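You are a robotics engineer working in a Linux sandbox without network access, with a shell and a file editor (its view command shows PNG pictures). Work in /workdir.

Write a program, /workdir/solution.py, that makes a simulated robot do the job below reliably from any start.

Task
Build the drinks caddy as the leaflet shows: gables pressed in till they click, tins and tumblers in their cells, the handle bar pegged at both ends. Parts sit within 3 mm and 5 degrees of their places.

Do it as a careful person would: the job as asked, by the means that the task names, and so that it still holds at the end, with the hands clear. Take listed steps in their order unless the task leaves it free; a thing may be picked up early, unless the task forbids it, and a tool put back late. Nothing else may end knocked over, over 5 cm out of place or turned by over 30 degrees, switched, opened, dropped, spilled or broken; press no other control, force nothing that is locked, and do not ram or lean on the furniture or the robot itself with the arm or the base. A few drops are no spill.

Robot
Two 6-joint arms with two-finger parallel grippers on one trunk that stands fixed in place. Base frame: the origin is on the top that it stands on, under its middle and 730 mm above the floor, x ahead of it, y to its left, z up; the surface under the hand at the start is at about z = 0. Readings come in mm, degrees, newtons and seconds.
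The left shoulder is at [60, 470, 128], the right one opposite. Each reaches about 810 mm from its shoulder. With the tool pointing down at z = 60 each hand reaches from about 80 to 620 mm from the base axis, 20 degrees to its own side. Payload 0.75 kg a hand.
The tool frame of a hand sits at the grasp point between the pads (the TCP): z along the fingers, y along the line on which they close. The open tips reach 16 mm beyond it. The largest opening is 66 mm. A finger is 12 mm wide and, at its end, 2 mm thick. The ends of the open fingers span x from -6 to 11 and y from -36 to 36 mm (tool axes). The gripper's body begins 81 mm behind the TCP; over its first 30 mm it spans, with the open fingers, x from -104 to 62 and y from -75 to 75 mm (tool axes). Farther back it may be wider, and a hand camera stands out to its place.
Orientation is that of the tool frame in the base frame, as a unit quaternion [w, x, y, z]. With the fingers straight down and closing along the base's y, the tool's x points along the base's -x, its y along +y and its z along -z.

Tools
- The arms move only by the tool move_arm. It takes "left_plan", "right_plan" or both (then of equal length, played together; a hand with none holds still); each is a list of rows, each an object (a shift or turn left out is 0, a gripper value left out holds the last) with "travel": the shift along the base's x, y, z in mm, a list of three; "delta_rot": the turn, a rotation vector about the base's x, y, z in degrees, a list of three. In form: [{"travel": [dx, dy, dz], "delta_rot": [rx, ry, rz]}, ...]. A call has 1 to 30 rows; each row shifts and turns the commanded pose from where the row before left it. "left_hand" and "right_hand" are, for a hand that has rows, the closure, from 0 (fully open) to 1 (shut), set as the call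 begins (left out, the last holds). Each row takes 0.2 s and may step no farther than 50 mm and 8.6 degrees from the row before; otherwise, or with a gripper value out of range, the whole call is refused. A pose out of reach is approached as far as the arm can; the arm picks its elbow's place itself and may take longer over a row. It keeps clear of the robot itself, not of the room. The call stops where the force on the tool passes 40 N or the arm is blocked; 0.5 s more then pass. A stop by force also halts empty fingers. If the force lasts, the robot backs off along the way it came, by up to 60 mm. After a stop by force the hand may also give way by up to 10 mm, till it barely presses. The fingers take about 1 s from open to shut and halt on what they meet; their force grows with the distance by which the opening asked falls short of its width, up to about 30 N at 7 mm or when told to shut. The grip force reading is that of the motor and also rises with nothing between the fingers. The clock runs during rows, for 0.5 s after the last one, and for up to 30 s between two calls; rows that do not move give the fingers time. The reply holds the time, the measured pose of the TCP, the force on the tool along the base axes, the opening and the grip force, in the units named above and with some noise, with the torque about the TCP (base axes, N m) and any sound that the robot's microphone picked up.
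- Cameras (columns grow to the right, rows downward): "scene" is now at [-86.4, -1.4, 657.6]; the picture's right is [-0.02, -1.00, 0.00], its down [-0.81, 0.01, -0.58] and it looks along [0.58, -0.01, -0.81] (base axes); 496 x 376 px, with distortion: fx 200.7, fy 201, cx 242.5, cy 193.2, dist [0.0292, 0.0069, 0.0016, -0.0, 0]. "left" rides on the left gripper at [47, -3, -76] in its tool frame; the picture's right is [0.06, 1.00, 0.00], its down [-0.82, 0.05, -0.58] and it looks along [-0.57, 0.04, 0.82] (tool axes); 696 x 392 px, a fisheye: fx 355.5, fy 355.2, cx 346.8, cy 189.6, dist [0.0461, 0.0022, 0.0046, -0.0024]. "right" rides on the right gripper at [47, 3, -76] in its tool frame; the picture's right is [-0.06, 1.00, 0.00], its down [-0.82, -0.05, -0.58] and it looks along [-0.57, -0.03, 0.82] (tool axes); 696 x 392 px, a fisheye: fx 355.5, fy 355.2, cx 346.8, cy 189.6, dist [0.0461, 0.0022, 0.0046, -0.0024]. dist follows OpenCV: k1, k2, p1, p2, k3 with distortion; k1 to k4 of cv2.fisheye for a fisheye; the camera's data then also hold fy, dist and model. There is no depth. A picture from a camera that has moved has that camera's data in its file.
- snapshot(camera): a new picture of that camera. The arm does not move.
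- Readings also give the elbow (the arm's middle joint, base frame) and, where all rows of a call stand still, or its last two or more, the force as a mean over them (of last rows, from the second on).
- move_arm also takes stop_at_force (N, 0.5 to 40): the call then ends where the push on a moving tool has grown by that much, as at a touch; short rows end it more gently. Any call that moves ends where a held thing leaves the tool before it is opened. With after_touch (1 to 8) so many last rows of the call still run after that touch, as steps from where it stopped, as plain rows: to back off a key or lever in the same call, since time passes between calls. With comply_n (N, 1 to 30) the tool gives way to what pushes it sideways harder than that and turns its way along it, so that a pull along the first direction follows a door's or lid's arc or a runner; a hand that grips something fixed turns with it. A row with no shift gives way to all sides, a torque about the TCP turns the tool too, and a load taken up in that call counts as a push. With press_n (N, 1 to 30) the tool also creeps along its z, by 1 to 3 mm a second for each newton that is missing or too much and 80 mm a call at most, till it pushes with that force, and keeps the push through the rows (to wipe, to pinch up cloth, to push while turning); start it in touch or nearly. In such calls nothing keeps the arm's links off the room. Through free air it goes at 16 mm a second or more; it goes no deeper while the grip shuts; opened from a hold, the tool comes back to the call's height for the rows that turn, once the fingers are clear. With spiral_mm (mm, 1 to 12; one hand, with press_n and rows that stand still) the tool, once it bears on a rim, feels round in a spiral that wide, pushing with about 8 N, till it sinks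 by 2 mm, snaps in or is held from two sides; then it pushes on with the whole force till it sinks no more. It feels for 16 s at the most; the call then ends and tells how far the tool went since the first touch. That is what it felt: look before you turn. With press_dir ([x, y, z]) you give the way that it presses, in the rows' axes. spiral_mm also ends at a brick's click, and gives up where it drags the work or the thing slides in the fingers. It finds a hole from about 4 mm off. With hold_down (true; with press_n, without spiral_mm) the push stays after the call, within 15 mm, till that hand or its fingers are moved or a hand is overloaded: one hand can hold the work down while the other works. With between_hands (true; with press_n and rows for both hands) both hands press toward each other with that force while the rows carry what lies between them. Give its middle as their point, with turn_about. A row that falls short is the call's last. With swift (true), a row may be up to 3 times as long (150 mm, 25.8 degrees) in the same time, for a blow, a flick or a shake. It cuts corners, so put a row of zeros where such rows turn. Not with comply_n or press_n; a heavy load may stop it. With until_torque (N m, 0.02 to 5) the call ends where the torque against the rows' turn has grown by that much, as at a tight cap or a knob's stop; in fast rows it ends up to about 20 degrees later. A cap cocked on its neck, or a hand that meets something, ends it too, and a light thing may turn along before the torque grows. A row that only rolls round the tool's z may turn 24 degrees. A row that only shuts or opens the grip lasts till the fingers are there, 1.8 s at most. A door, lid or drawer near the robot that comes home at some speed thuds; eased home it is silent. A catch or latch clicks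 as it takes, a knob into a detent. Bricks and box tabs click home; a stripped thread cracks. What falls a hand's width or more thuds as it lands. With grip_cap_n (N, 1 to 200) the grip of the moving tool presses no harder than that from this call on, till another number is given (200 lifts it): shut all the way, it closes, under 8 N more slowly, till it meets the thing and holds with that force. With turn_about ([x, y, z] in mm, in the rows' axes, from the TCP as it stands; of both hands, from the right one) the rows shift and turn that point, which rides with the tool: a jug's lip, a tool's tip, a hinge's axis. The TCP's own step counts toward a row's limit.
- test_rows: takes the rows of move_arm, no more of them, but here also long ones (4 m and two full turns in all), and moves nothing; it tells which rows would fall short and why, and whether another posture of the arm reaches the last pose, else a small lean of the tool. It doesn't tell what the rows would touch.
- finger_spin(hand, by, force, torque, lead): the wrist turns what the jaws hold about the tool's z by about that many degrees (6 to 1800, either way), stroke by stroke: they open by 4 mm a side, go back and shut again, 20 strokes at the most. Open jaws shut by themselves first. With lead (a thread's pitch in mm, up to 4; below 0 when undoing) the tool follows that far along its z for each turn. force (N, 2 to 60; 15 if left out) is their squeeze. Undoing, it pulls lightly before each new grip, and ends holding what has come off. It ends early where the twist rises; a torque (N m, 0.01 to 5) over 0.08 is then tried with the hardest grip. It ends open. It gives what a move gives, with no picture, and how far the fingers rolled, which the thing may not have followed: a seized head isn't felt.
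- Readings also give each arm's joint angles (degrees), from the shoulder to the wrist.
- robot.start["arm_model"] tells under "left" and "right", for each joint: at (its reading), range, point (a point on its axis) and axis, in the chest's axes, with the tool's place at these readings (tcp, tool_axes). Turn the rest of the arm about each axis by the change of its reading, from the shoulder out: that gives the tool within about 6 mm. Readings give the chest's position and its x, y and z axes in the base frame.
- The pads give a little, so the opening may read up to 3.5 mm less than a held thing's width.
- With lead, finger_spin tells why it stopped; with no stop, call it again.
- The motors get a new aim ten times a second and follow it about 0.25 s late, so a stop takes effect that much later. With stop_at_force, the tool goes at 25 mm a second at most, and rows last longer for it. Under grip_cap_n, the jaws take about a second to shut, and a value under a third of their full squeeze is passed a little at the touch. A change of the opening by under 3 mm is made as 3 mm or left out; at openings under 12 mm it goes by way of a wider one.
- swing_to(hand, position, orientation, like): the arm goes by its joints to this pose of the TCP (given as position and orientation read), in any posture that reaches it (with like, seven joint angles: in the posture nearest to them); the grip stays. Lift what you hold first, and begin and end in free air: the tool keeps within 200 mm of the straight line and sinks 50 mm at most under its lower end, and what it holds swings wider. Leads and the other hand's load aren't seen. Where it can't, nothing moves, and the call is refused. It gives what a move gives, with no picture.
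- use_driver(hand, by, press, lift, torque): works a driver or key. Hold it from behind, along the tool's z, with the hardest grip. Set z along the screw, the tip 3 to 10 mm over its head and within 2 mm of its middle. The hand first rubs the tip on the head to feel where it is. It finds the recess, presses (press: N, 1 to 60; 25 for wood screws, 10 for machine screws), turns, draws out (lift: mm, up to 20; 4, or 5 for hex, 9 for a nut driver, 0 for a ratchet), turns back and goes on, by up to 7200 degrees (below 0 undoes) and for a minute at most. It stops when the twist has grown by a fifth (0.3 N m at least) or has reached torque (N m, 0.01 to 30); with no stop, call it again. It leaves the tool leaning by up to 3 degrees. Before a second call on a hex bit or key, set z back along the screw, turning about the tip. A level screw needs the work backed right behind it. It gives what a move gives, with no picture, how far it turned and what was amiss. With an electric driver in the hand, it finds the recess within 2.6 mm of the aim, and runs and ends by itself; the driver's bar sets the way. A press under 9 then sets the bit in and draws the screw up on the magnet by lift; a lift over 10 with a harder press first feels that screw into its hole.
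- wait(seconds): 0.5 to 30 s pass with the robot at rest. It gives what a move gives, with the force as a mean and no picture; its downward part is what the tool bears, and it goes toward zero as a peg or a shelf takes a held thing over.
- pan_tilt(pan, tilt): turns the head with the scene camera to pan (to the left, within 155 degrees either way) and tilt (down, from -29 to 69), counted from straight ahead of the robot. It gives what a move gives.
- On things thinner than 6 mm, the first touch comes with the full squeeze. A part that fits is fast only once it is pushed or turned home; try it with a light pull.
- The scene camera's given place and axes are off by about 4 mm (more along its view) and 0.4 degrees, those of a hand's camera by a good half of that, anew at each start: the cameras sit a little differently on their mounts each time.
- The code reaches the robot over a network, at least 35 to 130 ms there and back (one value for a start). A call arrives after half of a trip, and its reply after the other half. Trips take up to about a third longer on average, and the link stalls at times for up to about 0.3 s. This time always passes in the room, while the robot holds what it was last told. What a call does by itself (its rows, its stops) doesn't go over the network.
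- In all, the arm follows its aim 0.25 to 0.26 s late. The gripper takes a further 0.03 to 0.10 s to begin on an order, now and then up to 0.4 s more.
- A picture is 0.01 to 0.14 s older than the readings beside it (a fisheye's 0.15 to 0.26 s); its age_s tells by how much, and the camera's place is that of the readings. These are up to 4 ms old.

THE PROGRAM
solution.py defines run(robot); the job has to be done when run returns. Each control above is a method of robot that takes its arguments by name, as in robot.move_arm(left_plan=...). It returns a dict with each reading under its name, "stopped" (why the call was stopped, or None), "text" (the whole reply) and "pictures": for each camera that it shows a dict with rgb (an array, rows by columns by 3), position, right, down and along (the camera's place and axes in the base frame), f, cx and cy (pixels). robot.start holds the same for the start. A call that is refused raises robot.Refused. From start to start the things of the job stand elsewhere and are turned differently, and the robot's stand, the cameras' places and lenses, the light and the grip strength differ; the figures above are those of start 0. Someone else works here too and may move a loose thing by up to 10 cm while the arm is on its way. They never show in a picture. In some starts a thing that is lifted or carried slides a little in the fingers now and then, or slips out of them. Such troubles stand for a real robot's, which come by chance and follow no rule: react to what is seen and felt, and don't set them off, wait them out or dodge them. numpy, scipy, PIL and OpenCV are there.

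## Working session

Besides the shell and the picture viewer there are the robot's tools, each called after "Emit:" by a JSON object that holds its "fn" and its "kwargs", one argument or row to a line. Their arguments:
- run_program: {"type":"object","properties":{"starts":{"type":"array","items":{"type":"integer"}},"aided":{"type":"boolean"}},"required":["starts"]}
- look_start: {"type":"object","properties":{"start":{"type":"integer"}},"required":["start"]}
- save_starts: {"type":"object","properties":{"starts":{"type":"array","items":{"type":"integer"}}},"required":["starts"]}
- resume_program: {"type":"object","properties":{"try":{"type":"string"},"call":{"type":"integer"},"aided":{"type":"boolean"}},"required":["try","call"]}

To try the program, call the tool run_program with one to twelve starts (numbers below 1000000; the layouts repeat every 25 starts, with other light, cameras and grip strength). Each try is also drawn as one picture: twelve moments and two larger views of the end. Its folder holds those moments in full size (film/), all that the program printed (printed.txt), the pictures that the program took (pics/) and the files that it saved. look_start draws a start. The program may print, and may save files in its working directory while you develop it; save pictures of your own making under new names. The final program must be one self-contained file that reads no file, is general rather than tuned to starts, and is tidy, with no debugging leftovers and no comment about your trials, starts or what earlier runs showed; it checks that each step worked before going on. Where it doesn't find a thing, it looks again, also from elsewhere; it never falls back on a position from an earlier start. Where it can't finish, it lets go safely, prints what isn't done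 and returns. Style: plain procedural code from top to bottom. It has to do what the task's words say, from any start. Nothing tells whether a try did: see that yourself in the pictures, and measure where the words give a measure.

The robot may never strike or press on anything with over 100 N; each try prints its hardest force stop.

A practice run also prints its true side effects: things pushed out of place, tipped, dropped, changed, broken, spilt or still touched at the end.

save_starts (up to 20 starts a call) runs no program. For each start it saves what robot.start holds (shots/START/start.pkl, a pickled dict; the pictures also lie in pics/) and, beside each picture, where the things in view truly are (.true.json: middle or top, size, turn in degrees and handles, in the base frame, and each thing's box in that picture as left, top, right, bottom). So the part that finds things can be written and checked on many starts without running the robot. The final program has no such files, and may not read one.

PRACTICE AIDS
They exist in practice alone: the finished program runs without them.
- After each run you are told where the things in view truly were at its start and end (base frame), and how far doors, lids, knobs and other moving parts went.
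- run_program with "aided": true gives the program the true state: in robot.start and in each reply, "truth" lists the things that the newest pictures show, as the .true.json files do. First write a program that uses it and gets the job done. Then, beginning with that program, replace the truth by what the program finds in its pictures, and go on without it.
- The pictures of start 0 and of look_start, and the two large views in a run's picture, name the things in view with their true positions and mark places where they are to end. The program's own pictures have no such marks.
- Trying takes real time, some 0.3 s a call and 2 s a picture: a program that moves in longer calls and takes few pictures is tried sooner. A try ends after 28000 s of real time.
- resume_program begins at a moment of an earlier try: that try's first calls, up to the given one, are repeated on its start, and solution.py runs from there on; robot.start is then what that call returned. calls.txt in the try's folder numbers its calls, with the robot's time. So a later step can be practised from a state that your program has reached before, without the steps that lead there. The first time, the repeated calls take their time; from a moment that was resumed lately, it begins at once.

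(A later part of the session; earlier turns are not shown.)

View /workdir/v/fs.png

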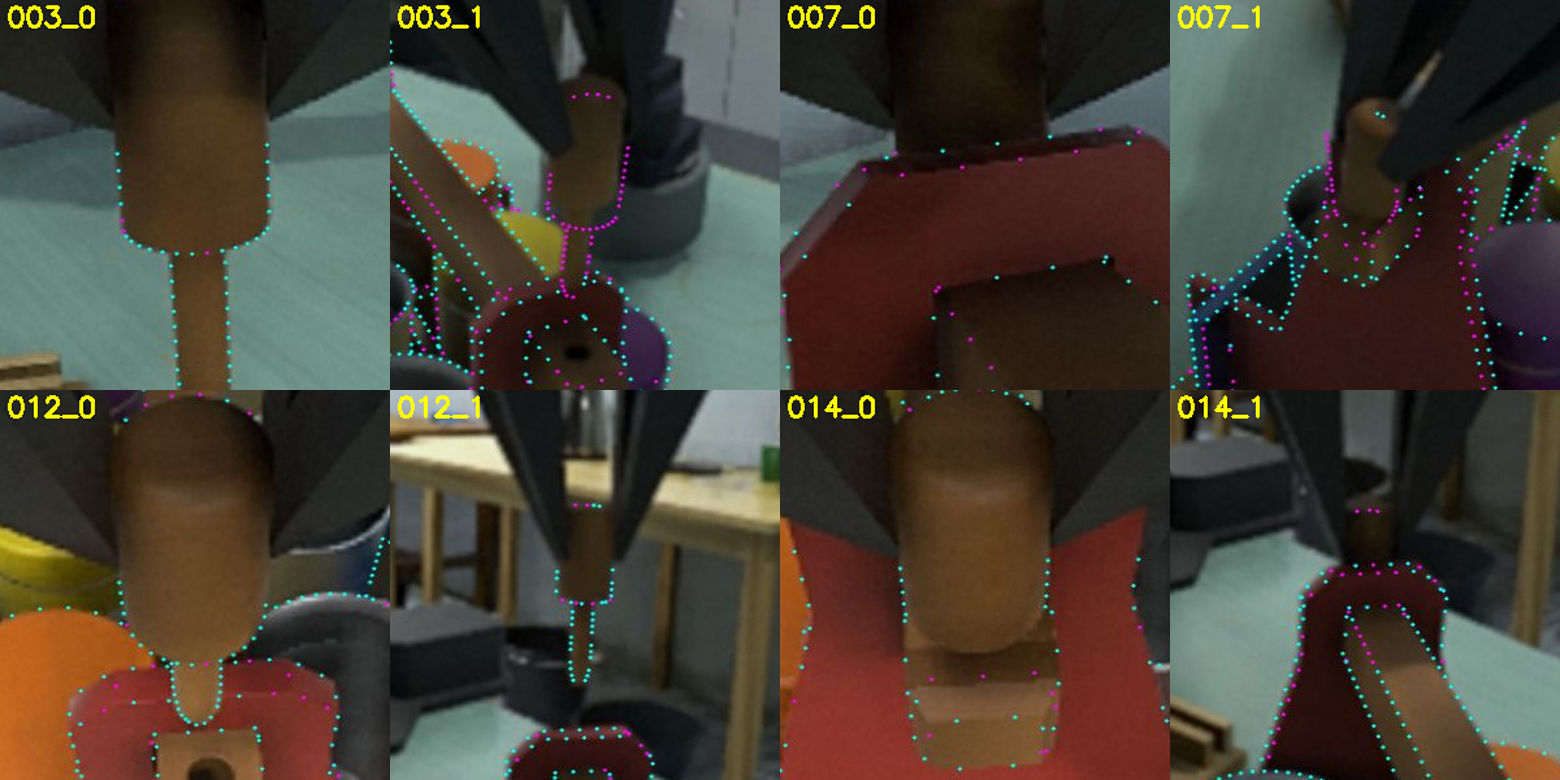

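```bash
cd /workdir && sed -n '/^def freedom/,/^def fit(/p' src/c_vision.py; sed -n '/^def find_edges/,/^def freedom/p' src/c_vision.py; sed -n '1,/^def pick_poses/p' src/g_planning.py; cat dev/ov.py
```

```text
def freedom(spread, bodies=(), views=(), frame=None):
    """A way in which some bodies and cameras may be off together: three shifts and three turns in a frame."""
    frame = (list(bodies) + list(views))[0].T if frame is None else frame
    return Record(spread=np.array(spread, float), bodies=list(bodies), views=list(views), frame=frame.copy())


def among(thing, things):
    return any(thing is other for other in things)


def visible_marks(view, body, scene):
    """The body's edge marks that should show in a picture, and what should lie on their two sides."""
    shape, R, eye = body.shape, body.T[:3, :3], view.T[:3, 3]
    points = apply(body.T, shape.marks)
    distance = np.linalg.norm(points - eye, axis=1)
    sight = (points - eye) / distance[:, None]
    one, two = shape.one @ R.T, shape.two @ R.T
    front_one, front_two = (one * sight).sum(1) < 0, (two * sight).sum(1) < 0
    across = np.cross(sight, shape.along @ R.T)
    pixels = project(view, points)
    outline_only = ((one * two).sum(1) > 0.9) | (shape.colour == "steel")
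    keep = np.where(outline_only, front_one != front_two, front_one | front_two)
    keep &= in_picture(view, pixels, 4) & (np.linalg.norm(across, axis=1) > 0.25) & (sight @ view.T[:3, 2] > 0.3)
    keep = np.flatnonzero(keep)
    keep = keep[np.unique(pixels[keep] // 3, axis=0, return_index=True)[1]]
    if len(keep) < 3:
        return None
    points, distance, sight, across = points[keep], distance[keep], sight[keep], unit(across[keep])
    across *= np.sign((across * (one + two)[keep]).sum(1))[:, None]
    aside = across * 1.2 / view.focus[0]
    reach, met, normals = cast(scene, eye, unit(np.vstack([sight - aside, sight + aside])))
    reach, met, normals = reach.reshape(2, -1), met.reshape(2, -1), normals.reshape(2, -1, 3)
    colours = np.array([other.shape.colour for other in scene] + ["table"])[met]
    flush = (colours[0] == colours[1]) & ((normals[0] * normals[1]).sum(1) > 0.95) & (np.abs(reach[0] - reach[1]) < 4)
    keep = (met[0] == [other is body for other in scene].index(True)) & ~flush
    keep &= (reach.min(0) > distance - 3 - 0.03 * distance) & ((colours[1] != "dark") | (reach[1] > distance + 5))
    if keep.sum() < 3:
        return None
    return Record(view=view, body=body, points=points[keep], across=across[keep] * distance[keep, None] / view.focus[0],
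                  along=np.cross(sight, across)[keep] * distance[keep, None] / view.focus[0],
                  same=(colours[0] == colours[1])[keep], lit=(normals[0, :, 2] - normals[1, :, 2])[keep])


def find_edges(marks, reach):
    """Adds to each mark the three likeliest edges on a line across it: offsets in pixels, and weights."""
    view, colour = marks.view, marks.body.shape.colour
    pixels = project(view, marks.points)
    tangent = unit(project(view, marks.points + marks.along) - pixels)
    marks.normal = tangent[:, ::-1] * [1, -1]
    marks.normal *= np.sign((marks.normal * (project(view, marks.points + marks.across) - pixels)).sum(1))[:, None]
    offsets = np.arange(-reach - 3, reach + 3.1, 0.5)
    lines = pixels[:, None] + marks.normal[:, None] * offsets[:, None]
    rgb = np.mean([sample(view.rgb, lines + k * tangent[:, None]) for k in (-1.2, 0, 1.2)], axis=0)
    slope = np.linalg.norm(ndimage.gaussian_filter1d(rgb, 1.3, axis=1, order=1), axis=2)
    before, here, after = slope[:, 4:-6], slope[:, 5:-5], slope[:, 6:-4]
    inner, outer = rgb[:, 1:-9], rgb[:, 9:-1]
    contrast = here / (12 + (inner + outer).mean(2) / 2)
    weights = ((here > before) & (here >= after)) * contrast ** 2 / (contrast ** 2 + 0.04 ** 2)
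    brighter = np.tanh(5 * np.log((inner.sum(2) + 20) / (outer.sum(2) + 20)))
    shading = 0.5 + 0.5 * brighter * np.tanh(3 * marks.lit + 0.6)[:, None]
    own = likeness(rgb, colour)
    inside = own[:, 1:-9]
    if colour in GLOSSY:
        inside = np.maximum(GLOSSY[colour], 0.7 * ndimage.maximum_filter1d(inside, 7, origin=3) + 0.3 * inside)
    weights *= (0.03 + inside) * np.where(marks.same[:, None], shading, 1 - (0.7 if colour == "steel" else 0.9) * own[:, 9:-1])
    weights *= in_picture(view, lines[:, 5:-5], 2)
    best = np.argsort(-weights, axis=1)[:, :3]
    fine = offsets[5:-5] + (0.25 * (before - after) / np.minimum(before - 2 * here + after, -1e-6)).clip(-0.3, 0.3)
    marks.offsets, marks.weights = np.take_along_axis(fine, best, 1), np.take_along_axis(weights, best, 1)
    return marks


def edge_slopes(marks, freedoms):
    """How many pixels each mark moves across its edge for each usual error of the freedoms."""
    pixels = project(marks.view, marks.points)
    pull = np.stack([((project(marks.view, marks.points + 0.1 * axis) - pixels) * marks.normal).sum(1) * 10
                     for axis in np.eye(3)], 1)
    blocks = []
    for free in freedoms:
        R, sign = free.frame[:3, :3], among(marks.body, free.bodies) - among(marks.view, free.views)
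        lever = np.radians(np.cross(marks.points - free.frame[:3, 3], pull))
        blocks.append(sign * np.hstack([pull @ R, lever @ R]) * free.spread)
    return np.hstack(blocks)


def best_step(slopes, offsets, weights, so_far, reach):
    """The errors that lay most marks on edges, and the information on them."""
    def shares(x, blur):
        miss = offsets - (x @ slopes.T)[..., None]
        return weights * np.exp(-0.5 * (miss / blur) ** 2)

    def merit(x, blur):
        return 0.3 * np.log(0.1 + shares(x, blur).sum(-1)).sum(-1) - 0.5 * ((x + so_far) ** 2).sum(-1)

    def climb(x, blurs):
        for blur in blurs:
            share = shares(x, blur)
            share /= 0.1 + share.sum(1, keepdims=True)
            scale = 0.3 / blur ** 2
            information = scale * (slopes.T * share.sum(1)) @ slopes + np.eye(len(x))
            x = np.linalg.solve(information, scale * slopes.T @ (share * offsets).sum(1) - so_far)
        return x, information

    blurs = list(np.geomspace(max(reach / 4, 1), 0.6, 7)) + [0.6] * 2
    starts = [np.zeros(len(so_far))]
    if reach > 5:
        ways = np.linalg.svd(slopes, full_matrices=False)
        spans = np.minimum(1.3, 0.45 * reach * math.sqrt(len(slopes)) / (ways.S[:4] + 1e-9))
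        tries = np.random.default_rng(0).normal(size=(400, len(spans))) * spans @ ways.Vh[:4]
        starts += list(tries[np.argsort(-merit(tries, blurs[0]))[:8]])
    return max((climb(x, blurs) for x in starts), key=lambda found: merit(found[0], 0.8))


def riders(free):
    return free.bodies + free.views + [screen for view in free.views for screen in view.screens]


def displace(free, errors):
    change = free.frame @ twist(errors * free.spread) @ inverse(free.frame)
    for thing in riders(free):
        thing.T = change @ thing.T
    free.frame = change @ free.frame


def fit(views, bodies, scene, freedoms, reaches):
def find_edges(marks, reach):
    """Adds to each mark the three likeliest edges on a line across it: offsets in pixels, and weights."""
    view, colour = marks.view, marks.body.shape.colour
    pixels = project(view, marks.points)
    tangent = unit(project(view, marks.points + marks.along) - pixels)
    marks.normal = tangent[:, ::-1] * [1, -1]
    marks.normal *= np.sign((marks.normal * (project(view, marks.points + marks.across) - pixels)).sum(1))[:, None]
    offsets = np.arange(-reach - 3, reach + 3.1, 0.5)
    lines = pixels[:, None] + marks.normal[:, None] * offsets[:, None]
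    rgb = np.mean([sample(view.rgb, lines + k * tangent[:, None]) for k in (-1.2, 0, 1.2)], axis=0)
    slope = np.linalg.norm(ndimage.gaussian_filter1d(rgb, 1.3, axis=1, order=1), axis=2)
    before, here, after = slope[:, 4:-6], slope[:, 5:-5], slope[:, 6:-4]
    inner, outer = rgb[:, 1:-9], rgb[:, 9:-1]
    contrast = here / (12 + (inner + outer).mean(2) / 2)
    weights = ((here > before) & (here >= after)) * contrast ** 2 / (contrast ** 2 + 0.04 ** 2)
    brighter = np.tanh(5 * np.log((inner.sum(2) + 20) / (outer.sum(2) + 20)))
    shading = 0.5 + 0.5 * brighter * np.tanh(3 * marks.lit + 0.6)[:, None]
    own = likeness(rgb, colour)
    inside = own[:, 1:-9]
    if colour in GLOSSY:
        inside = np.maximum(GLOSSY[colour], 0.7 * ndimage.maximum_filter1d(inside, 7, origin=3) + 0.3 * inside)
    weights *= (0.03 + inside) * np.where(marks.same[:, None], shading, 1 - (0.7 if colour == "steel" else 0.9) * own[:, 9:-1])
    weights *= in_picture(view, lines[:, 5:-5], 2)
    best = np.argsort(-weights, axis=1)[:, :3]
    fine = offsets[5:-5] + (0.25 * (before - after) / np.minimum(before - 2 * here + after, -1e-6)).clip(-0.3, 0.3)
    marks.offsets, marks.weights = np.take_along_axis(fine, best, 1), np.take_along_axis(weights, best, 1)
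    return marks


def edge_slopes(marks, freedoms):
    """How many pixels each mark moves across its edge for each usual error of the freedoms."""
    pixels = project(marks.view, marks.points)
    pull = np.stack([((project(marks.view, marks.points + 0.1 * axis) - pixels) * marks.normal).sum(1) * 10
                     for axis in np.eye(3)], 1)
    blocks = []
    for free in freedoms:
        R, sign = free.frame[:3, :3], among(marks.body, free.bodies) - among(marks.view, free.views)
        lever = np.radians(np.cross(marks.points - free.frame[:3, 3], pull))
        blocks.append(sign * np.hstack([pull @ R, lever @ R]) * free.spread)
    return np.hstack(blocks)


def best_step(slopes, offsets, weights, so_far, reach):
    """The errors that lay most marks on edges, and the information on them."""
    def shares(x, blur):
        miss = offsets - (x @ slopes.T)[..., None]
        return weights * np.exp(-0.5 * (miss / blur) ** 2)

    def merit(x, blur):
        return 0.3 * np.log(0.1 + shares(x, blur).sum(-1)).sum(-1) - 0.5 * ((x + so_far) ** 2).sum(-1)

    def climb(x, blurs):
        for blur in blurs:
            share = shares(x, blur)
            share /= 0.1 + share.sum(1, keepdims=True)
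            scale = 0.3 / blur ** 2
            information = scale * (slopes.T * share.sum(1)) @ slopes + np.eye(len(x))
            x = np.linalg.solve(information, scale * slopes.T @ (share * offsets).sum(1) - so_far)
        return x, information

    blurs = list(np.geomspace(max(reach / 4, 1), 0.6, 7)) + [0.6] * 2
    starts = [np.zeros(len(so_far))]
    if reach > 5:
        ways = np.linalg.svd(slopes, full_matrices=False)
        spans = np.minimum(1.3, 0.45 * reach * math.sqrt(len(slopes)) / (ways.S[:4] + 1e-9))
        tries = np.random.default_rng(0).normal(size=(400, len(spans))) * spans @ ways.Vh[:4]
        starts += list(tries[np.argsort(-merit(tries, blurs[0]))[:8]])
    return max((climb(x, blurs) for x in starts), key=lambda found: merit(found[0], 0.8))


def riders(free):
    return free.bodies + free.views + [screen for view in free.views for screen in view.screens]


def displace(free, errors):
    change = free.frame @ twist(errors * free.spread) @ inverse(free.frame)
    for thing in riders(free):
        thing.T = change @ thing.T
    free.frame = change @ free.frame


def fit(views, bodies, scene, freedoms, reaches):
    """Moves bodies and cameras, within the freedoms, till the edges agree with the pictures."""
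    freedoms = [Record(**vars(free)) for free in freedoms]
    so_far, information, found = np.zeros(6 * len(freedoms)), np.eye(6 * len(freedoms)), []
    for reach in reaches:
        found = [visible_marks(view, body, scene + view.screens) for view in views for body in bodies]
        found = [find_edges(marks, reach) for marks in found if marks]
        if not found:
            break
        for marks in found:
            marks.slopes = edge_slopes(marks, freedoms)
        step, information = best_step(*(np.vstack([getattr(marks, name) for marks in found])
                                        for name in ("slopes", "offsets", "weights")), so_far, reach)
        so_far += step
        for marks in found:
            marks.hits = ((np.abs(marks.offsets - (marks.slopes @ step)[:, None]) < 1.1) & (marks.weights > 0.15)).any(1)
        for free, errors in zip(freedoms, step.reshape(-1, 6)):
            displace(free, errors)
    return Record(marks=found, information=information, errors=so_far.reshape(-1, 6))


def support(result, *bodies):
    """The share of some bodies' expected edges that the pictures showed."""
    hits = [marks.hits for marks in result.marks if among(marks.body, bodies)]
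    return sum(hit.sum() for hit in hits) / (sum(len(hit) for hit in hits) + 5)


def firmness(result, bodies):
    """The support of just those edges that hold the first freedom in its worst direction."""
    shown, expected = np.zeros((6, 6)), np.zeros((6, 6))
    for marks in result.marks:
        if among(marks.body, bodies):
            slopes = marks.slopes[:, :6]
            shown += slopes[marks.hits].T @ slopes[marks.hits]
            expected += slopes.T @ slopes
    slack = (1e-3 * np.trace(expected) + 1e-9) * np.eye(6)
    return np.linalg.eigvals(np.linalg.solve(expected + slack, shown + slack * support(result, *bodies))).real.min()


def fit_widely(views, bodies, scene, freedoms, reaches, tries=10):
    """The best of some fits, each begun with what the first freedom moves somewhere else; a firm one is the last."""
    things, judged = [thing for free in freedoms for thing in riders(free)], freedoms[0].bodies
    starts, results = [thing.T for thing in things], []
    for errors in np.vstack([np.zeros(6), 2 * np.random.default_rng(5).normal(size=(tries, 6))]):
        for thing, T in zip(things, starts):
            thing.T = T
        loose = [Record(**vars(free)) for free in freedoms]
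        displace(loose[0], errors * (freedoms[0].spread > 1.2))
        result = fit(views, bodies, scene, loose, reaches)
        result.firmness, result.poses = firmness(result, judged), [thing.T for thing in things]
        results.append(result)
        if result.firmness > FIRM:
            break
    best = max(results, key=lambda result: support(result, *judged) + 0.5 * result.firmness + 0.04 * (result is results[0]))
    for thing, T in zip(things, best.poses):
        thing.T = T
    return best


# ---------------------------------------------------------------- searching by colour

def expected_sight(view, bodies, step=3):
    """Per pixel: how far away those bodies or the robot show, and the colour that they have there."""
    height, width = view.rgb.shape[:2]
    pixels = np.stack(np.meshgrid(np.arange(0, width, step), np.arange(0, height, step)), -1) + (step - 1) / 2
    reach, met, _ = cast(bodies + view.screens, view.T[:3, 3], rays_through(view, pixels))
    colours = np.array([body.shape.colour for body in bodies + view.screens] + ["table"])[met]
    depth, colours = (layer.reshape(pixels.shape[:2]).repeat(step, 0).repeat(step, 1)[:height, :width]
                      for layer in (reach.astype(np.float32), colours))
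    return Record(depth=depth, colours=colours)


def colour_map(view, colour, expected):
    """Per pixel: above zero for the colour, below for any other, and zero where nothing can be told."""
    image = (likeness(cv2.GaussianBlur(view.rgb, (0, 0), 0.7 + 0.5 * view.fisheye), colour) - 0.4).astype(np.float32)
    explained = np.isin(expected.colours, ["dark", colour, *LOOK_ALIKES.get(colour, ())])
    image[explained] = image[[0, -1]] = image[:, [0, -1]] = 0
    return image


def agreement(view, image, depth, marks, poses, width):
    """For each pose: how well marks have their colour on the inside and, on the outline, not on the outside."""
    points, along, one, two = (np.einsum("nij,mj->nmi", poses[:, :3, :3], part) for part in marks)
    points = points + poses[:, None, :3, 3]
    sight = points - view.T[:3, 3]
    across = np.cross(sight, along)
    across = unit(across * np.sign((across * (one + two)).sum(-1, keepdims=True)))
    outline = (one * sight).sum(-1) * (two * sight).sum(-1) < 0
    inside = project(view, points - np.where(outline[..., None], across * width, (one + two) * 1.5))
    shown = np.linalg.norm(sight, axis=-1) < sample(depth, inside) + 8
    inner, outer = sample(image, inside) * shown, sample(image, project(view, points + across * width)) * shown
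    return inner.mean(1) - 0.7 * (outer * outline).sum(1) / (outline.sum(1) + 2)


def hunt(views, parts, low, high, known=(), resting=True, count=1):
    """Poses, best first and with their merits, at which a group of parts would explain the pictures.

    The parts are bodies posed in the group's frame; low and high bound the space that is searched.
    A resting group stands on the table; any other may lie anyhow."""
    random = np.random.default_rng(1)
    sights = [expected_sight(view, list(known)) for view in views]
    layers = []
    for colour in dict.fromkeys(part.shape.colour for part in parts):
        marks = np.hstack([[apply(part.T, part.shape.marks)]
                           + [way @ part.T[:3, :3].T for way in (part.shape.along, part.shape.one, part.shape.two)]
                           for part in parts if part.shape.colour == colour])
        layers.append((marks[:, random.permutation(marks.shape[1])[:130]],
                       [colour_map(view, colour, sight) for view, sight in zip(views, sights)]))
    marks, images = layers[0]
    size = norm(np.ptp(marks[0], axis=0))
    spots = random.uniform(low, high, (300, 200, 3))
    votes = np.array([sample(image, project(view, spots)) for view, image in zip(views, images)])
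    seeds = spots[(votes.min(0) > -0.1) & (votes.sum(0) > 0.15 * min(2, len(views)))]
    if not len(seeds):
        return []

    def merits(poses, blur):
        total = 0
        for layer_marks, layer_images in layers:
            for view, image, sight in zip(views, layer_images, sights):
                grain = norm(poses[0, :3, 3] - view.T[:3, 3]) / view.focus[0]
                soft = cv2.GaussianBlur(image, (0, 0), max(0.3, blur / grain))
                total = total + agreement(view, soft, sight.depth, layer_marks, poses, max(2.5, grain, blur))
        return total / len(layers) / len(views)

    free = np.array([1, 1, 0, 0, 0, 1] if resting else [1] * 6)
    poses = np.tile(np.eye(4), (1200, 1, 1))
    poses[:, :3, :3] = Rotation.from_rotvec(random.uniform(-math.pi, math.pi, (1200, 3)) * free[3:]).as_matrix()
    anchors = np.einsum("nij,nj->ni", poses[:, :3, :3], random.choice(marks[0], 1200))
    poses[:, :3, 3] = (random.choice(seeds, 1200) - anchors) * free[:3]
    scores = merits(poses, size / 30)
    for stride, kept in zip(np.geomspace(0.1, 0.008, 9), (60, 50, 40, 30, 24, 18, 14, 12, 12)):
        poses = poses[apart(poses, scores, size * (stride if count == 1 else 0.3))[:kept]].repeat(16, 0)
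        steps = random.normal(size=(len(poses), 6)) * free * stride * (np.arange(len(poses)) % 16 > 0)[:, None]
        poses[:, :3, :3] = Rotation.from_rotvec(steps[:, 3:] * 2.5).as_matrix() @ poses[:, :3, :3]
        poses[:, :3, 3] += steps[:, :3] * size
        scores = merits(poses, size * stride / 3)
    return [(poses[i], scores[i]) for i in apart(poses, scores, size / 3)[:count]]


def apart(poses, scores, distance):
    """The numbers of the best poses, leaving out those near a better one."""
    left, chosen = np.argsort(-scores), []
    while len(left) and len(chosen) < 60:
        chosen.append(left[0])
        left = left[np.linalg.norm(poses[left, :3, 3] - poses[left[0], :3, 3], axis=1) > distance]
    return chosen


# ---------------------------------------------------------------- choosing holds
#
# A grip is the tool's pose in a part's frame. Of each kind's sets of grips, the first is the one with
# which it is set in; the others serve to pick it up where it lies awkwardly, and to hand it over.

PAD = np.array([2.5, 0.0, 10.0])
TILTS = (0, 15, -15, 30, -30, 45, -45)
ALL_ROUND = range(-150, 181, 30)
ACROSS_Z = (rx(90), rx(90) @ rz(180))
ACROSS_X = (rx(90) @ rz(90), rx(90) @ rz(-90))


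def grip_set(width, opening, spots, tilts, frames=(np.eye(3),)):
    """Grips that close along a frame's y and lean about it, with the middle of the pads on one of the spots."""
    choices = list(itertools.product(np.array(spots, float), tilts, frames))
    return Record(width=width, opening=opening,
                  grips=np.array([pose(spot, frame @ ry(tilt) @ DOWN) @ pose(-PAD) for spot, tilt, frame in choices]),
                  costs=np.array([0.3 * min(60, abs(tilt - tilts[0])) + 0.4 * norm(np.abs(spot) - np.abs(spots[0]))
                                  for spot, tilt, _ in choices]))


def handling(way, gates, slack, hover, step, *sets, skew=0, retreat=45):
    """The way out of a kind's seat; how far out it passes narrow openings, and how far off it may be there;
    how far before the first it is measured; the turns that leave it the same; its sets of grips;
    the turn with which it is brought there; and how far the fingers draw back from it."""
    return Record(way=np.array(way, float), gates=gates, slack=slack, hover=hover, sets=sets, round=step < 180,
                  turns=np.array([pose(R=rz(angle)) for angle in range(0, 360, step)]), retreat=retreat,
                  arrival=pose((gates[0] + hover) * np.array(way), rz(skew)))


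def face_spots(xs, zs):
    return [(side * x, 0, z) for z in zs for x in xs for side in ((1, -1) if x else (1,))]


def board_handling(gate, slack, hover, spots, edge_spots, skew=0):
    return handling(UP, [gate], slack, hover, 180, grip_set(6, 24, spots, TILTS),
                    grip_set(50, 64, [(x, -5, 25) for x in edge_spots], (0, 20, -20), ACROSS_Z),
                    grip_set(6, 24, face_spots((14, 50), (17, 33)), ALL_ROUND), skew=skew)


def can_handling(height):
    return handling(UP, [50], 2.5, 45, 15, grip_set(53, 66, face_spots([0], (height - 16, height - 9)), TILTS + (60, -60)),
                    grip_set(50, 66, face_spots([0], (18, 44, 70)), ALL_ROUND))


HANDLING = {
    "divider": board_handling(11, 1.0, 20, face_spots((14, 30, 45), (22, 33)), (13, -13)),
    "gable": handling(UP, [11], 1.0, 20, 180, grip_set(6, 24, face_spots([0], [90]), TILTS),
                      grip_set(42, 60, [(0, -5, 128)], (0, 20, -20), ACROSS_X),
                      grip_set(6, 24, face_spots((0, 20), (20, 60, 100)) + face_spots([52], [25]), ALL_ROUND), retreat=75),
    "middle rail": board_handling(25, 1.5, 45, face_spots((0, 12, 52), [33]), (0, 55, -55), skew=33),
    "side rail": board_handling(25, 1.5, 45, face_spots((0, 12, 55), [33]), (0, 60, -60)),
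    "orange tin": can_handling(88), "lemon tin": can_handling(88), "berry tin": can_handling(88),
    "tumbler": can_handling(84),
    "bar": handling([-1, 0, 0], [228, 30], 1.6, 20, 180, grip_set(16, 36, [(-115, 0, 3)], (-35, -25, -45)),
                    grip_set(16, 36, face_spots((0, 60), [2]), TILTS), grip_set(16, 36, [(0, -2, 0)], TILTS, ACROSS_Z)),
    "peg": handling(UP, [26], 0.9, 20, 15, grip_set(16, 28, face_spots([0], (17, 20, 13)), TILTS + (60, -60, 90, -90)),
                    grip_set(52, 64, [(0, -2, 0), (0, -3.5, 0)], (0, 15, -15), ACROSS_Z),
                    grip_set(6, 16, face_spots([0], [-10]), ALL_ROUND)),
}
SEATS = {
    "divider": [pose([x, 0, 0], rz(90)) for x in (-33, 33)],
    "gable": [pose([x, 0, 0], rz(90)) for x in (-99, 99)],
    "middle rail": [pose()],
    "side rail": [pose([0, y, 0]) for y in (-66, 66)],
    "orange tin": [pose([-66, 33, 0])], "lemon tin": [pose([0, 33, 0])], "berry tin": [pose([66, 33, 0])],
    "tumbler": [pose([x, -33, 0]) for x in (-66, 0, 66)],
    "bar": [pose([0, 0, HOLE_HEIGHT])],
    "peg": [pose([x, 0, HOLE_HEIGHT + 8]) for x in (-111, 111)],
}
CANS = ("orange tin", "lemon tin", "berry tin", "tumbler")
LEAST_ROOM = 1.0
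HANDOVER_COST = 40.0
PALM_CORNERS = np.array([[0, -77, -70], [0, 77, -70], [64, 0, -80], [-106, 0, -82], [-106, 0, -138], [0, 0, -200], [0, 0, 0]])


def pick_poses(part, grips):
import sys; sys.path.insert(0,'/workdir/dev')
from dbg import *
exec(source())
def draw(view,bodies,scale=2,col=(0,255,255)):
    im=cv2.resize(view.rgb.clip(0,255).astype(np.uint8),None,fx=scale,fy=scale,interpolation=cv2.INTER_CUBIC)
    eye=view.T[:3,3]
    for b in bodies:
        s=b.shape; p=apply(b.T,s.marks); r=unit(p-eye); f1=((s.one@b.T[:3,:3].T)*r).sum(1)<0; f2=((s.two@b.T[:3,:3].T)*r).sum(1)<0
        ok=np.where((s.one*s.two).sum(1)>.9,f1!=f2,f1|f2)
        d=cast(bodies,eye,r)[0]; ok&=d>np.linalg.norm(p-eye,axis=1)-1
        for u in project(view,p[ok]):
            if abs(u).max()<3000: cv2.circle(im,tuple(int(c) for c in np.round(((u+.5)*scale-.5)*16)),14,col,-1,cv2.LINE_AA,4)
    return im[::-1,::-1].copy() if view.fisheye else im
import json
KIND={'caddy floor':'floor','handle bar':'bar','handle peg':'peg','orange powder tin':'orange tin','lemon powder tin':'lemon tin','berry powder tin':'berry tin','steel tumbler':'tumbler'}
def from_truth(things,racks=True):
    out=[]; seen=set()
    for t in things:
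        k=KIND.get(t['name'],t['name']); c=np.array(t['centre'],float)
        if k not in SHAPES or (k,tuple(c)) in seen: continue
        seen.add((k,tuple(c)))
        R=rz(t['yaw']+(90 if k in('divider','gable') else 0)); s=SHAPES[k]
        b=new_body(k,pose(c-R@((s.low+s.high)/2),R)); b.tilt=t['tilt']; out.append(b)
    if racks:
        m=[b for b in out if b.kind=='middle rail']; sr=[b for b in out if b.kind=='side rail']
        if m and sr:
            T=m[0].T.copy(); T[2,3]=0
            if apply(inverse(T),sr[0].T[:3,3])[1]>0: T=T@pose(R=rz(180))
            out.append(new_body('rail rack',T))
        d=sorted([b for b in out if b.kind=='divider'],key=lambda b:b.T[1,3])
        if len(d)==2:
            T=d[0].T.copy(); T[2,3]=0
            if T[1,1]<0: T=T@pose(R=rz(180))
            out.append(new_body('plate rack',T@pose([0,67.5,0])))
    return out
def shot(s):
    S=pickle.load(open(f'/workdir/shots/{s}/start.pkl','rb')); th=[]
    for c in ['scene','left','right']: th+=json.load(open(f'/workdir/shots/{s}/pics/000_{c}.true.json'))['things']
    return S,from_truth(th)
SHOTS=list(range(30))+list(range(50,55))+list(range(75,80))
def show(view,res,scale=2,gain=1.3):
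    im=cv2.resize((view.rgb*gain).clip(0,255).astype(np.uint8),None,fx=scale,fy=scale,interpolation=cv2.INTER_CUBIC)
    for m in res.marks:
        if m.view is view:
            for u,h in zip(project(view,m.points),m.hits):
                cv2.circle(im,tuple(int(c) for c in np.round(((u+.5)*scale-.5)*16)),14,(0,255,255) if h else (255,0,255),-1,cv2.LINE_AA,4)
    return im[::-1,::-1].copy() if view.fisheye else im
CAL={'left':([0.73,-0.07,-0.14,-1.58,0.9,0.03],[-0.39,-1.07,0.51,-0.34,0.1,0.08]),'right':([-0.69,-0.21,0.12,1.51,-0.07,-2.66],[-1.1,0.49,-0.14,-0.3,0.04,0.04])}
def log_views(run,cal=CAL):
    L=load(run); out=[]; tag=''
    for n,k,r in L:
        if n=='note': tag=k.get('tag','')
        if 'left_position' in r: last=r
        if n=='snapshot':
            h=k['camera']; P=r['pictures'][h]; Ts={g:forward(g,read_joints(g,last)+cal[g][0]) for g in HANDS}; scr=[]
            for g in HANDS: scr+=gripper_bodies(Ts[g],last[g+'_grip_width'])[:2 if g==h else 3]
            T=given_pose(P) if h=='scene' else Ts[h]@inverse(forward(h,read_joints(h,last)))@given_pose(P)@twist(np.array(cal[h][1]))
            v=new_view(h,P,T,scr); v.tag=tag; v.tools=Ts; out.append(v)
    return out
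def hook_views(run):
    """views as the program saw them"""
    L=load(run); out=[]
    for i,(n,k,r) in enumerate(L):
        if n=='note' and 'screens' in k:
            h,P=list(L[i-1][2]['pictures'].items())[0]; scr=[]
            for g in HANDS: scr+=arm_bodies(Record(hand=g,q=k['qs'][g],offsets=0,base=k.get('bases',{}).get(g,np.eye(4)),opening=k['op'][g]))[:2 if g==h else 9]
            v=new_view(h,P,k['T'],scr); v.raw=P; v.rgb=v.rgb*(k['gain'] if np.ndim(k['gain']) else 1); v.k=k; v.who=k['who']; v.call=sum(1 for x in L[1:i] if x[0]!='note'); out.append(v)
    return out
def top_view(v,z=0,res=3,xr=(-250,850),yr=(-800,900)):
    x,y=np.meshgrid(np.arange(xr[1],xr[0],-res),np.arange(yr[1],yr[0],-res),indexing='ij'); u=project(v,np.stack([x,y,0*x+z],-1))
    im=(sample(v.rgb,u)*in_picture(v,u)[...,None]).clip(0,255).astype(np.uint8)
    for a in range(-200,xr[1],100): im[int((xr[1]-a)/res),::3]=255
    for a in range(yr[0]//100*100+100,yr[1],100): im[::3 if a else 1,int((yr[1]-a)/res)]=255
    return im
def truth_job(s):
    S,B=shot(s); job=new_job(Record(start=S)); B=list(B)
    for b in job.bodies:
        if b.base is None:
            m=[x for x in B if x.kind==b.kind]
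            if m: b.T=m[0].T; B=[x for x in B if x is not m[0]]
    for b in job.bodies:
        if b.base is not None: b.T=b.base.T@b.seat
    scr=[b for a in job.arms.values() for b in arm_bodies(a)]
    v=new_view('scene',S['pictures']['scene'],given_pose(S['pictures']['scene']),scr+[new_body('post',np.eye(4),POST)]); g=table_gains(v,placed_bodies(job)); v.rgb*=1 if g is None else g
    map_room(job,[v]); job.walls=np.array([750,max(590,job.walls[1]),900]); job.view=v; job.margin=15
    return job
def cp(f):
    j=pickle.load(open('/workdir/runs/'+f+'.pkl','rb'))
    for b in j.bodies: b.shape=SHAPES[b.kind]
    return j
_cp=cp
def cp(f):
    import glob
    j=_cp(glob.glob('/workdir/runs/'+f.replace('/','*/')+'.pkl')[0][14:-4])
    for a in j.arms.values():
        if a.holds: a.hold=HANDLING[a.holds.kind].sets[a.hold]
    return j
def why(job,arm,q,points=None):
    points=hand_points(arm.opening,arm.holds,arm.grip) if points is None else points
    r=[(round(clearance(NOWHERE,arm,[q],points,[b]),1),b.kind) for b in obstacles(job,arm)]+[(round(clearance(job,arm,[q],points,[]),1),'room')]
    return sorted(r)[:3]
```

```bash
cd /workdir && sed -n '/^def pick_poses/,/^def plan_meeting/p' src/g_planning.py
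```

```text
def pick_poses(part, grips):
    """For each grip and turn: the tool's poses before the grasp, at it, and after the lift."""
    T = part.T @ HANDLING[part.kind].turns @ grips[:, None]
    return np.stack([T @ pose(-50 * UP), T, pose(45 * UP) @ T], 2)


def place_poses(kind, seat, grips):
    """For each grip and turn: the tool's poses from before the entry to the seat, and after letting go."""
    rules = HANDLING[kind]
    shorts = np.linspace(rules.gates[0] + rules.hover, 0, 2 + rules.gates[0] // 70)
    poses = [seat @ rules.turns @ T @ grips[:, None] for T in [rules.arrival] + [pose(short * rules.way) for short in shorts]]
    return np.stack(poses + [poses[-1] @ pose(-rules.retreat * UP)], 2)


def reach_costs(job, arm, poses):
    """The postures for rows of poses, and for each row a cost that grows near the joints' limits.

    It is infinite where the arm cannot get there, or would plainly meet the room or the head's post."""
    paths = postures(arm, poses)
    spare = spare_of(paths).min(-1)
    swing, raised = np.radians(paths[..., 0]), np.radians(paths[..., 1])
    bend = SHOULDER[arm.hand][:2] + ELBOW[2] * np.sin(raised)[..., None] * np.stack([np.cos(swing), np.sin(swing)], -1)
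    palm = poses[..., None, :3, 3] + PALM_CORNERS @ np.swapaxes(poses[..., :3, :3], -1, -2)
    free = (bend @ WALL_WAYS.T < job.walls - BEND_RADIUS - 4).all(-1)
    free &= (((palm[..., 0] > 60) | (np.abs(palm[..., 1]) > 60)) & (above_ground(job, palm) > 5)).all(-1)
    smooth = np.abs(np.diff(paths, axis=-2)).max((-1, -2), initial=0) < 45
    return paths, np.where((spare > 3) & smooth & free.all(-1), 150 / np.maximum(spare - 1, 1), np.inf)


def best_row(job, arm, poses, points, bodies):
    """The cost and the number of the row of poses that is easiest to reach and leaves most room."""
    paths, costs = reach_costs(job, arm, poses)
    best = (np.inf, 0)
    for row in np.argsort(costs):
        if costs[row] >= best[0]:
            break
        room = clearance(job, arm, paths[row], points, bodies, 10)
        if room > LEAST_ROOM:
            best = min(best, (costs[row] + 60 / room - 6, row))
    return best


def fits_round(part, grip, opening):
    return depth_in(part.shape, apply(grip, hand_points(opening))).min() > LEAST_ROOM


def pick_choice(job, arm, part, hold, number, ignored=()):
    """How an arm would pick a part up with one of a set's grips, and at what cost."""
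    grip, cost, row = hold.grips[number], np.inf, 0
    if fits_round(part, grip, hold.opening):
        cost, row = best_row(job, arm, pick_poses(part, grip[None])[0], hand_points(hold.opening),
                             fixed_obstacles(job, [part, *ignored]))
    cost += 25 * sum(plan.part is part and plan.arm is arm and (plan.grip == grip).all() for plan in job.failed_picks)
    return Record(cost=cost + hold.costs[number], part=part, arm=arm, hold=hold, grip=grip, turn=HANDLING[part.kind].turns[row])


def place_choice(job, arm, part, seat, grip):
    """What it costs to set a part in with a grip, and how it is best turned in its seat."""
    rules = HANDLING[part.kind]
    cost, row = best_row(job, arm, place_poses(part.kind, job.floor.T @ seat, grip[None])[0],
                         hand_points(rules.sets[0].width + 4), fixed_obstacles(job, [part]))
    return Record(cost=cost, turn=rules.turns[row])


def cheapest(bounds, evaluate):
    """The cheapest of some choices, from lower bounds of their costs and a function for the whole; None if none will do."""
    best = Record(cost=np.inf)
    for bound, *choice in sorted(bounds, key=lambda item: item[0]):
        if bound >= best.cost:
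            break
        best = min(best, evaluate(*choice), key=lambda found: found.cost)
    return best if best.cost < np.inf else None


def with_cost(choice, more):
    return Record(**dict(vars(choice), cost=choice.cost + more))


def plan_direct(job, part, seat):
    """The best way for one arm to pick a part up and set it into a seat."""
    hold = HANDLING[part.kind].sets[0]
    picks, places = pick_poses(part, hold.grips), place_poses(part.kind, job.floor.T @ seat, hold.grips)

    def evaluate(arm, number):
        pick = pick_choice(job, arm, part, hold, number)
        return with_cost(pick, place_choice(job, arm, part, seat, pick.grip).cost if pick.cost < np.inf else 0)

    return cheapest([(cost, arm, number) for arm in job.arms.values() for number, cost in enumerate(
        hold.costs + reach_costs(job, arm, picks)[1].min(1) + reach_costs(job, arm, places)[1].min(1))], evaluate)


def finishing_costs(job, arm, part, seat):
    """For each set of grips: what is left to do once an arm holds a part with each of them."""
    sets = HANDLING[part.kind].sets
    costs = [hold.costs + 2 * HANDOVER_COST for hold in sets]
    for number, grip in enumerate(sets[0].grips):
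        costs[0][number] = sets[0].costs[number] + min(2 * HANDOVER_COST, place_choice(job, arm, part, seat, grip).cost)
    return costs


def taking_over(part, giver_hold, giver_grip, costs):
    """The best grip for the other hand on a held part, given the costs of each set's grips; None if there is none."""
    rules = HANDLING[part.kind]
    giver = gripper_bodies(giver_grip, giver_hold.width)
    giver += [body for back in (0, 15, 30) for body in gripper_bodies(giver_grip @ pose(-back * UP), giver_hold.width + 6)[:2]]
    turns, bounds = rules.turns[::1 + rules.round], []

    def rooms(points, grips):
        points = (points @ np.swapaxes(grips[..., :3, :3], -1, -2) + grips[..., None, :3, 3]).reshape(-1, 3)
        depths = np.min([depth_in(body.shape, apply(inverse(body.T), points)) for body in giver], axis=0)
        return depths.reshape(grips.shape[:-2] + (-1,)).min(-1)

    def evaluate(hold, number, turn, cost):
        grip, points = turn @ hold.grips[number], hand_points(hold.opening)
        points = np.vstack([points, points - 20 * UP, points - 40 * UP, hand_points(hold.width)])
        room = min(12, rooms(points, grip)) if fits_round(part, grip, hold.opening) else 0
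        return Record(cost=cost + 60 / room - 5 if room > 2.5 else np.inf, hold=hold, grip=hold.grips[number], turn=turn)

    for hold, set_costs in zip(rules.sets, costs):
        grips = turns @ hold.grips[:, None]
        totals = set_costs[:, None] + 8 * (1 + grips[..., :3, 2] @ giver_grip[:3, 2])
        for number, row in np.argwhere(rooms(hand_points(hold.opening)[::9], grips) > 2.5):
            bounds.append((totals[number, row], hold, number, turns[row], totals[number, row]))
    return cheapest(bounds, evaluate)


def plan_handover(job, part, seat):
    """The best way to pick a part up so that the other arm can take it over."""
    rules, bounds = HANDLING[part.kind], []
    for arm in job.arms.values():
        picks = [hold.costs + reach_costs(job, arm, pick_poses(part, hold.grips))[1].min(1) for hold in rules.sets]
        if min(costs.min() for costs in picks) < np.inf:
            rest = finishing_costs(job, job.arms[OTHER[arm.hand]], part, seat)
            bounds += [(cost + rest[0].min() + HANDOVER_COST, arm, hold, number, rest)
                       for hold, costs in zip(rules.sets, picks) for number, cost in enumerate(costs)]

    def evaluate(arm, hold, number, rest):
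        pick = pick_choice(job, arm, part, hold, number)
        over = taking_over(part, hold, pick.grip, rest) if pick.cost < np.inf else None
        return with_cost(pick, HANDOVER_COST + over.cost if over else np.inf)

    return cheapest(bounds, evaluate)


def plan_transfer(job, part, seat):
    """The best arm, grip and turn for picking up a part that is to go into a seat; None if there is none."""
    plan = plan_direct(job, part, seat)
    if plan is None or plan.cost > HANDOVER_COST + 30:
        plan = min(filter(None, (plan, plan_handover(job, part, seat))), key=lambda plan: plan.cost, default=None)
    if plan:
        plan.seat = seat
    return plan


def plan_meeting(job, giver, taker, taker_grip):
```

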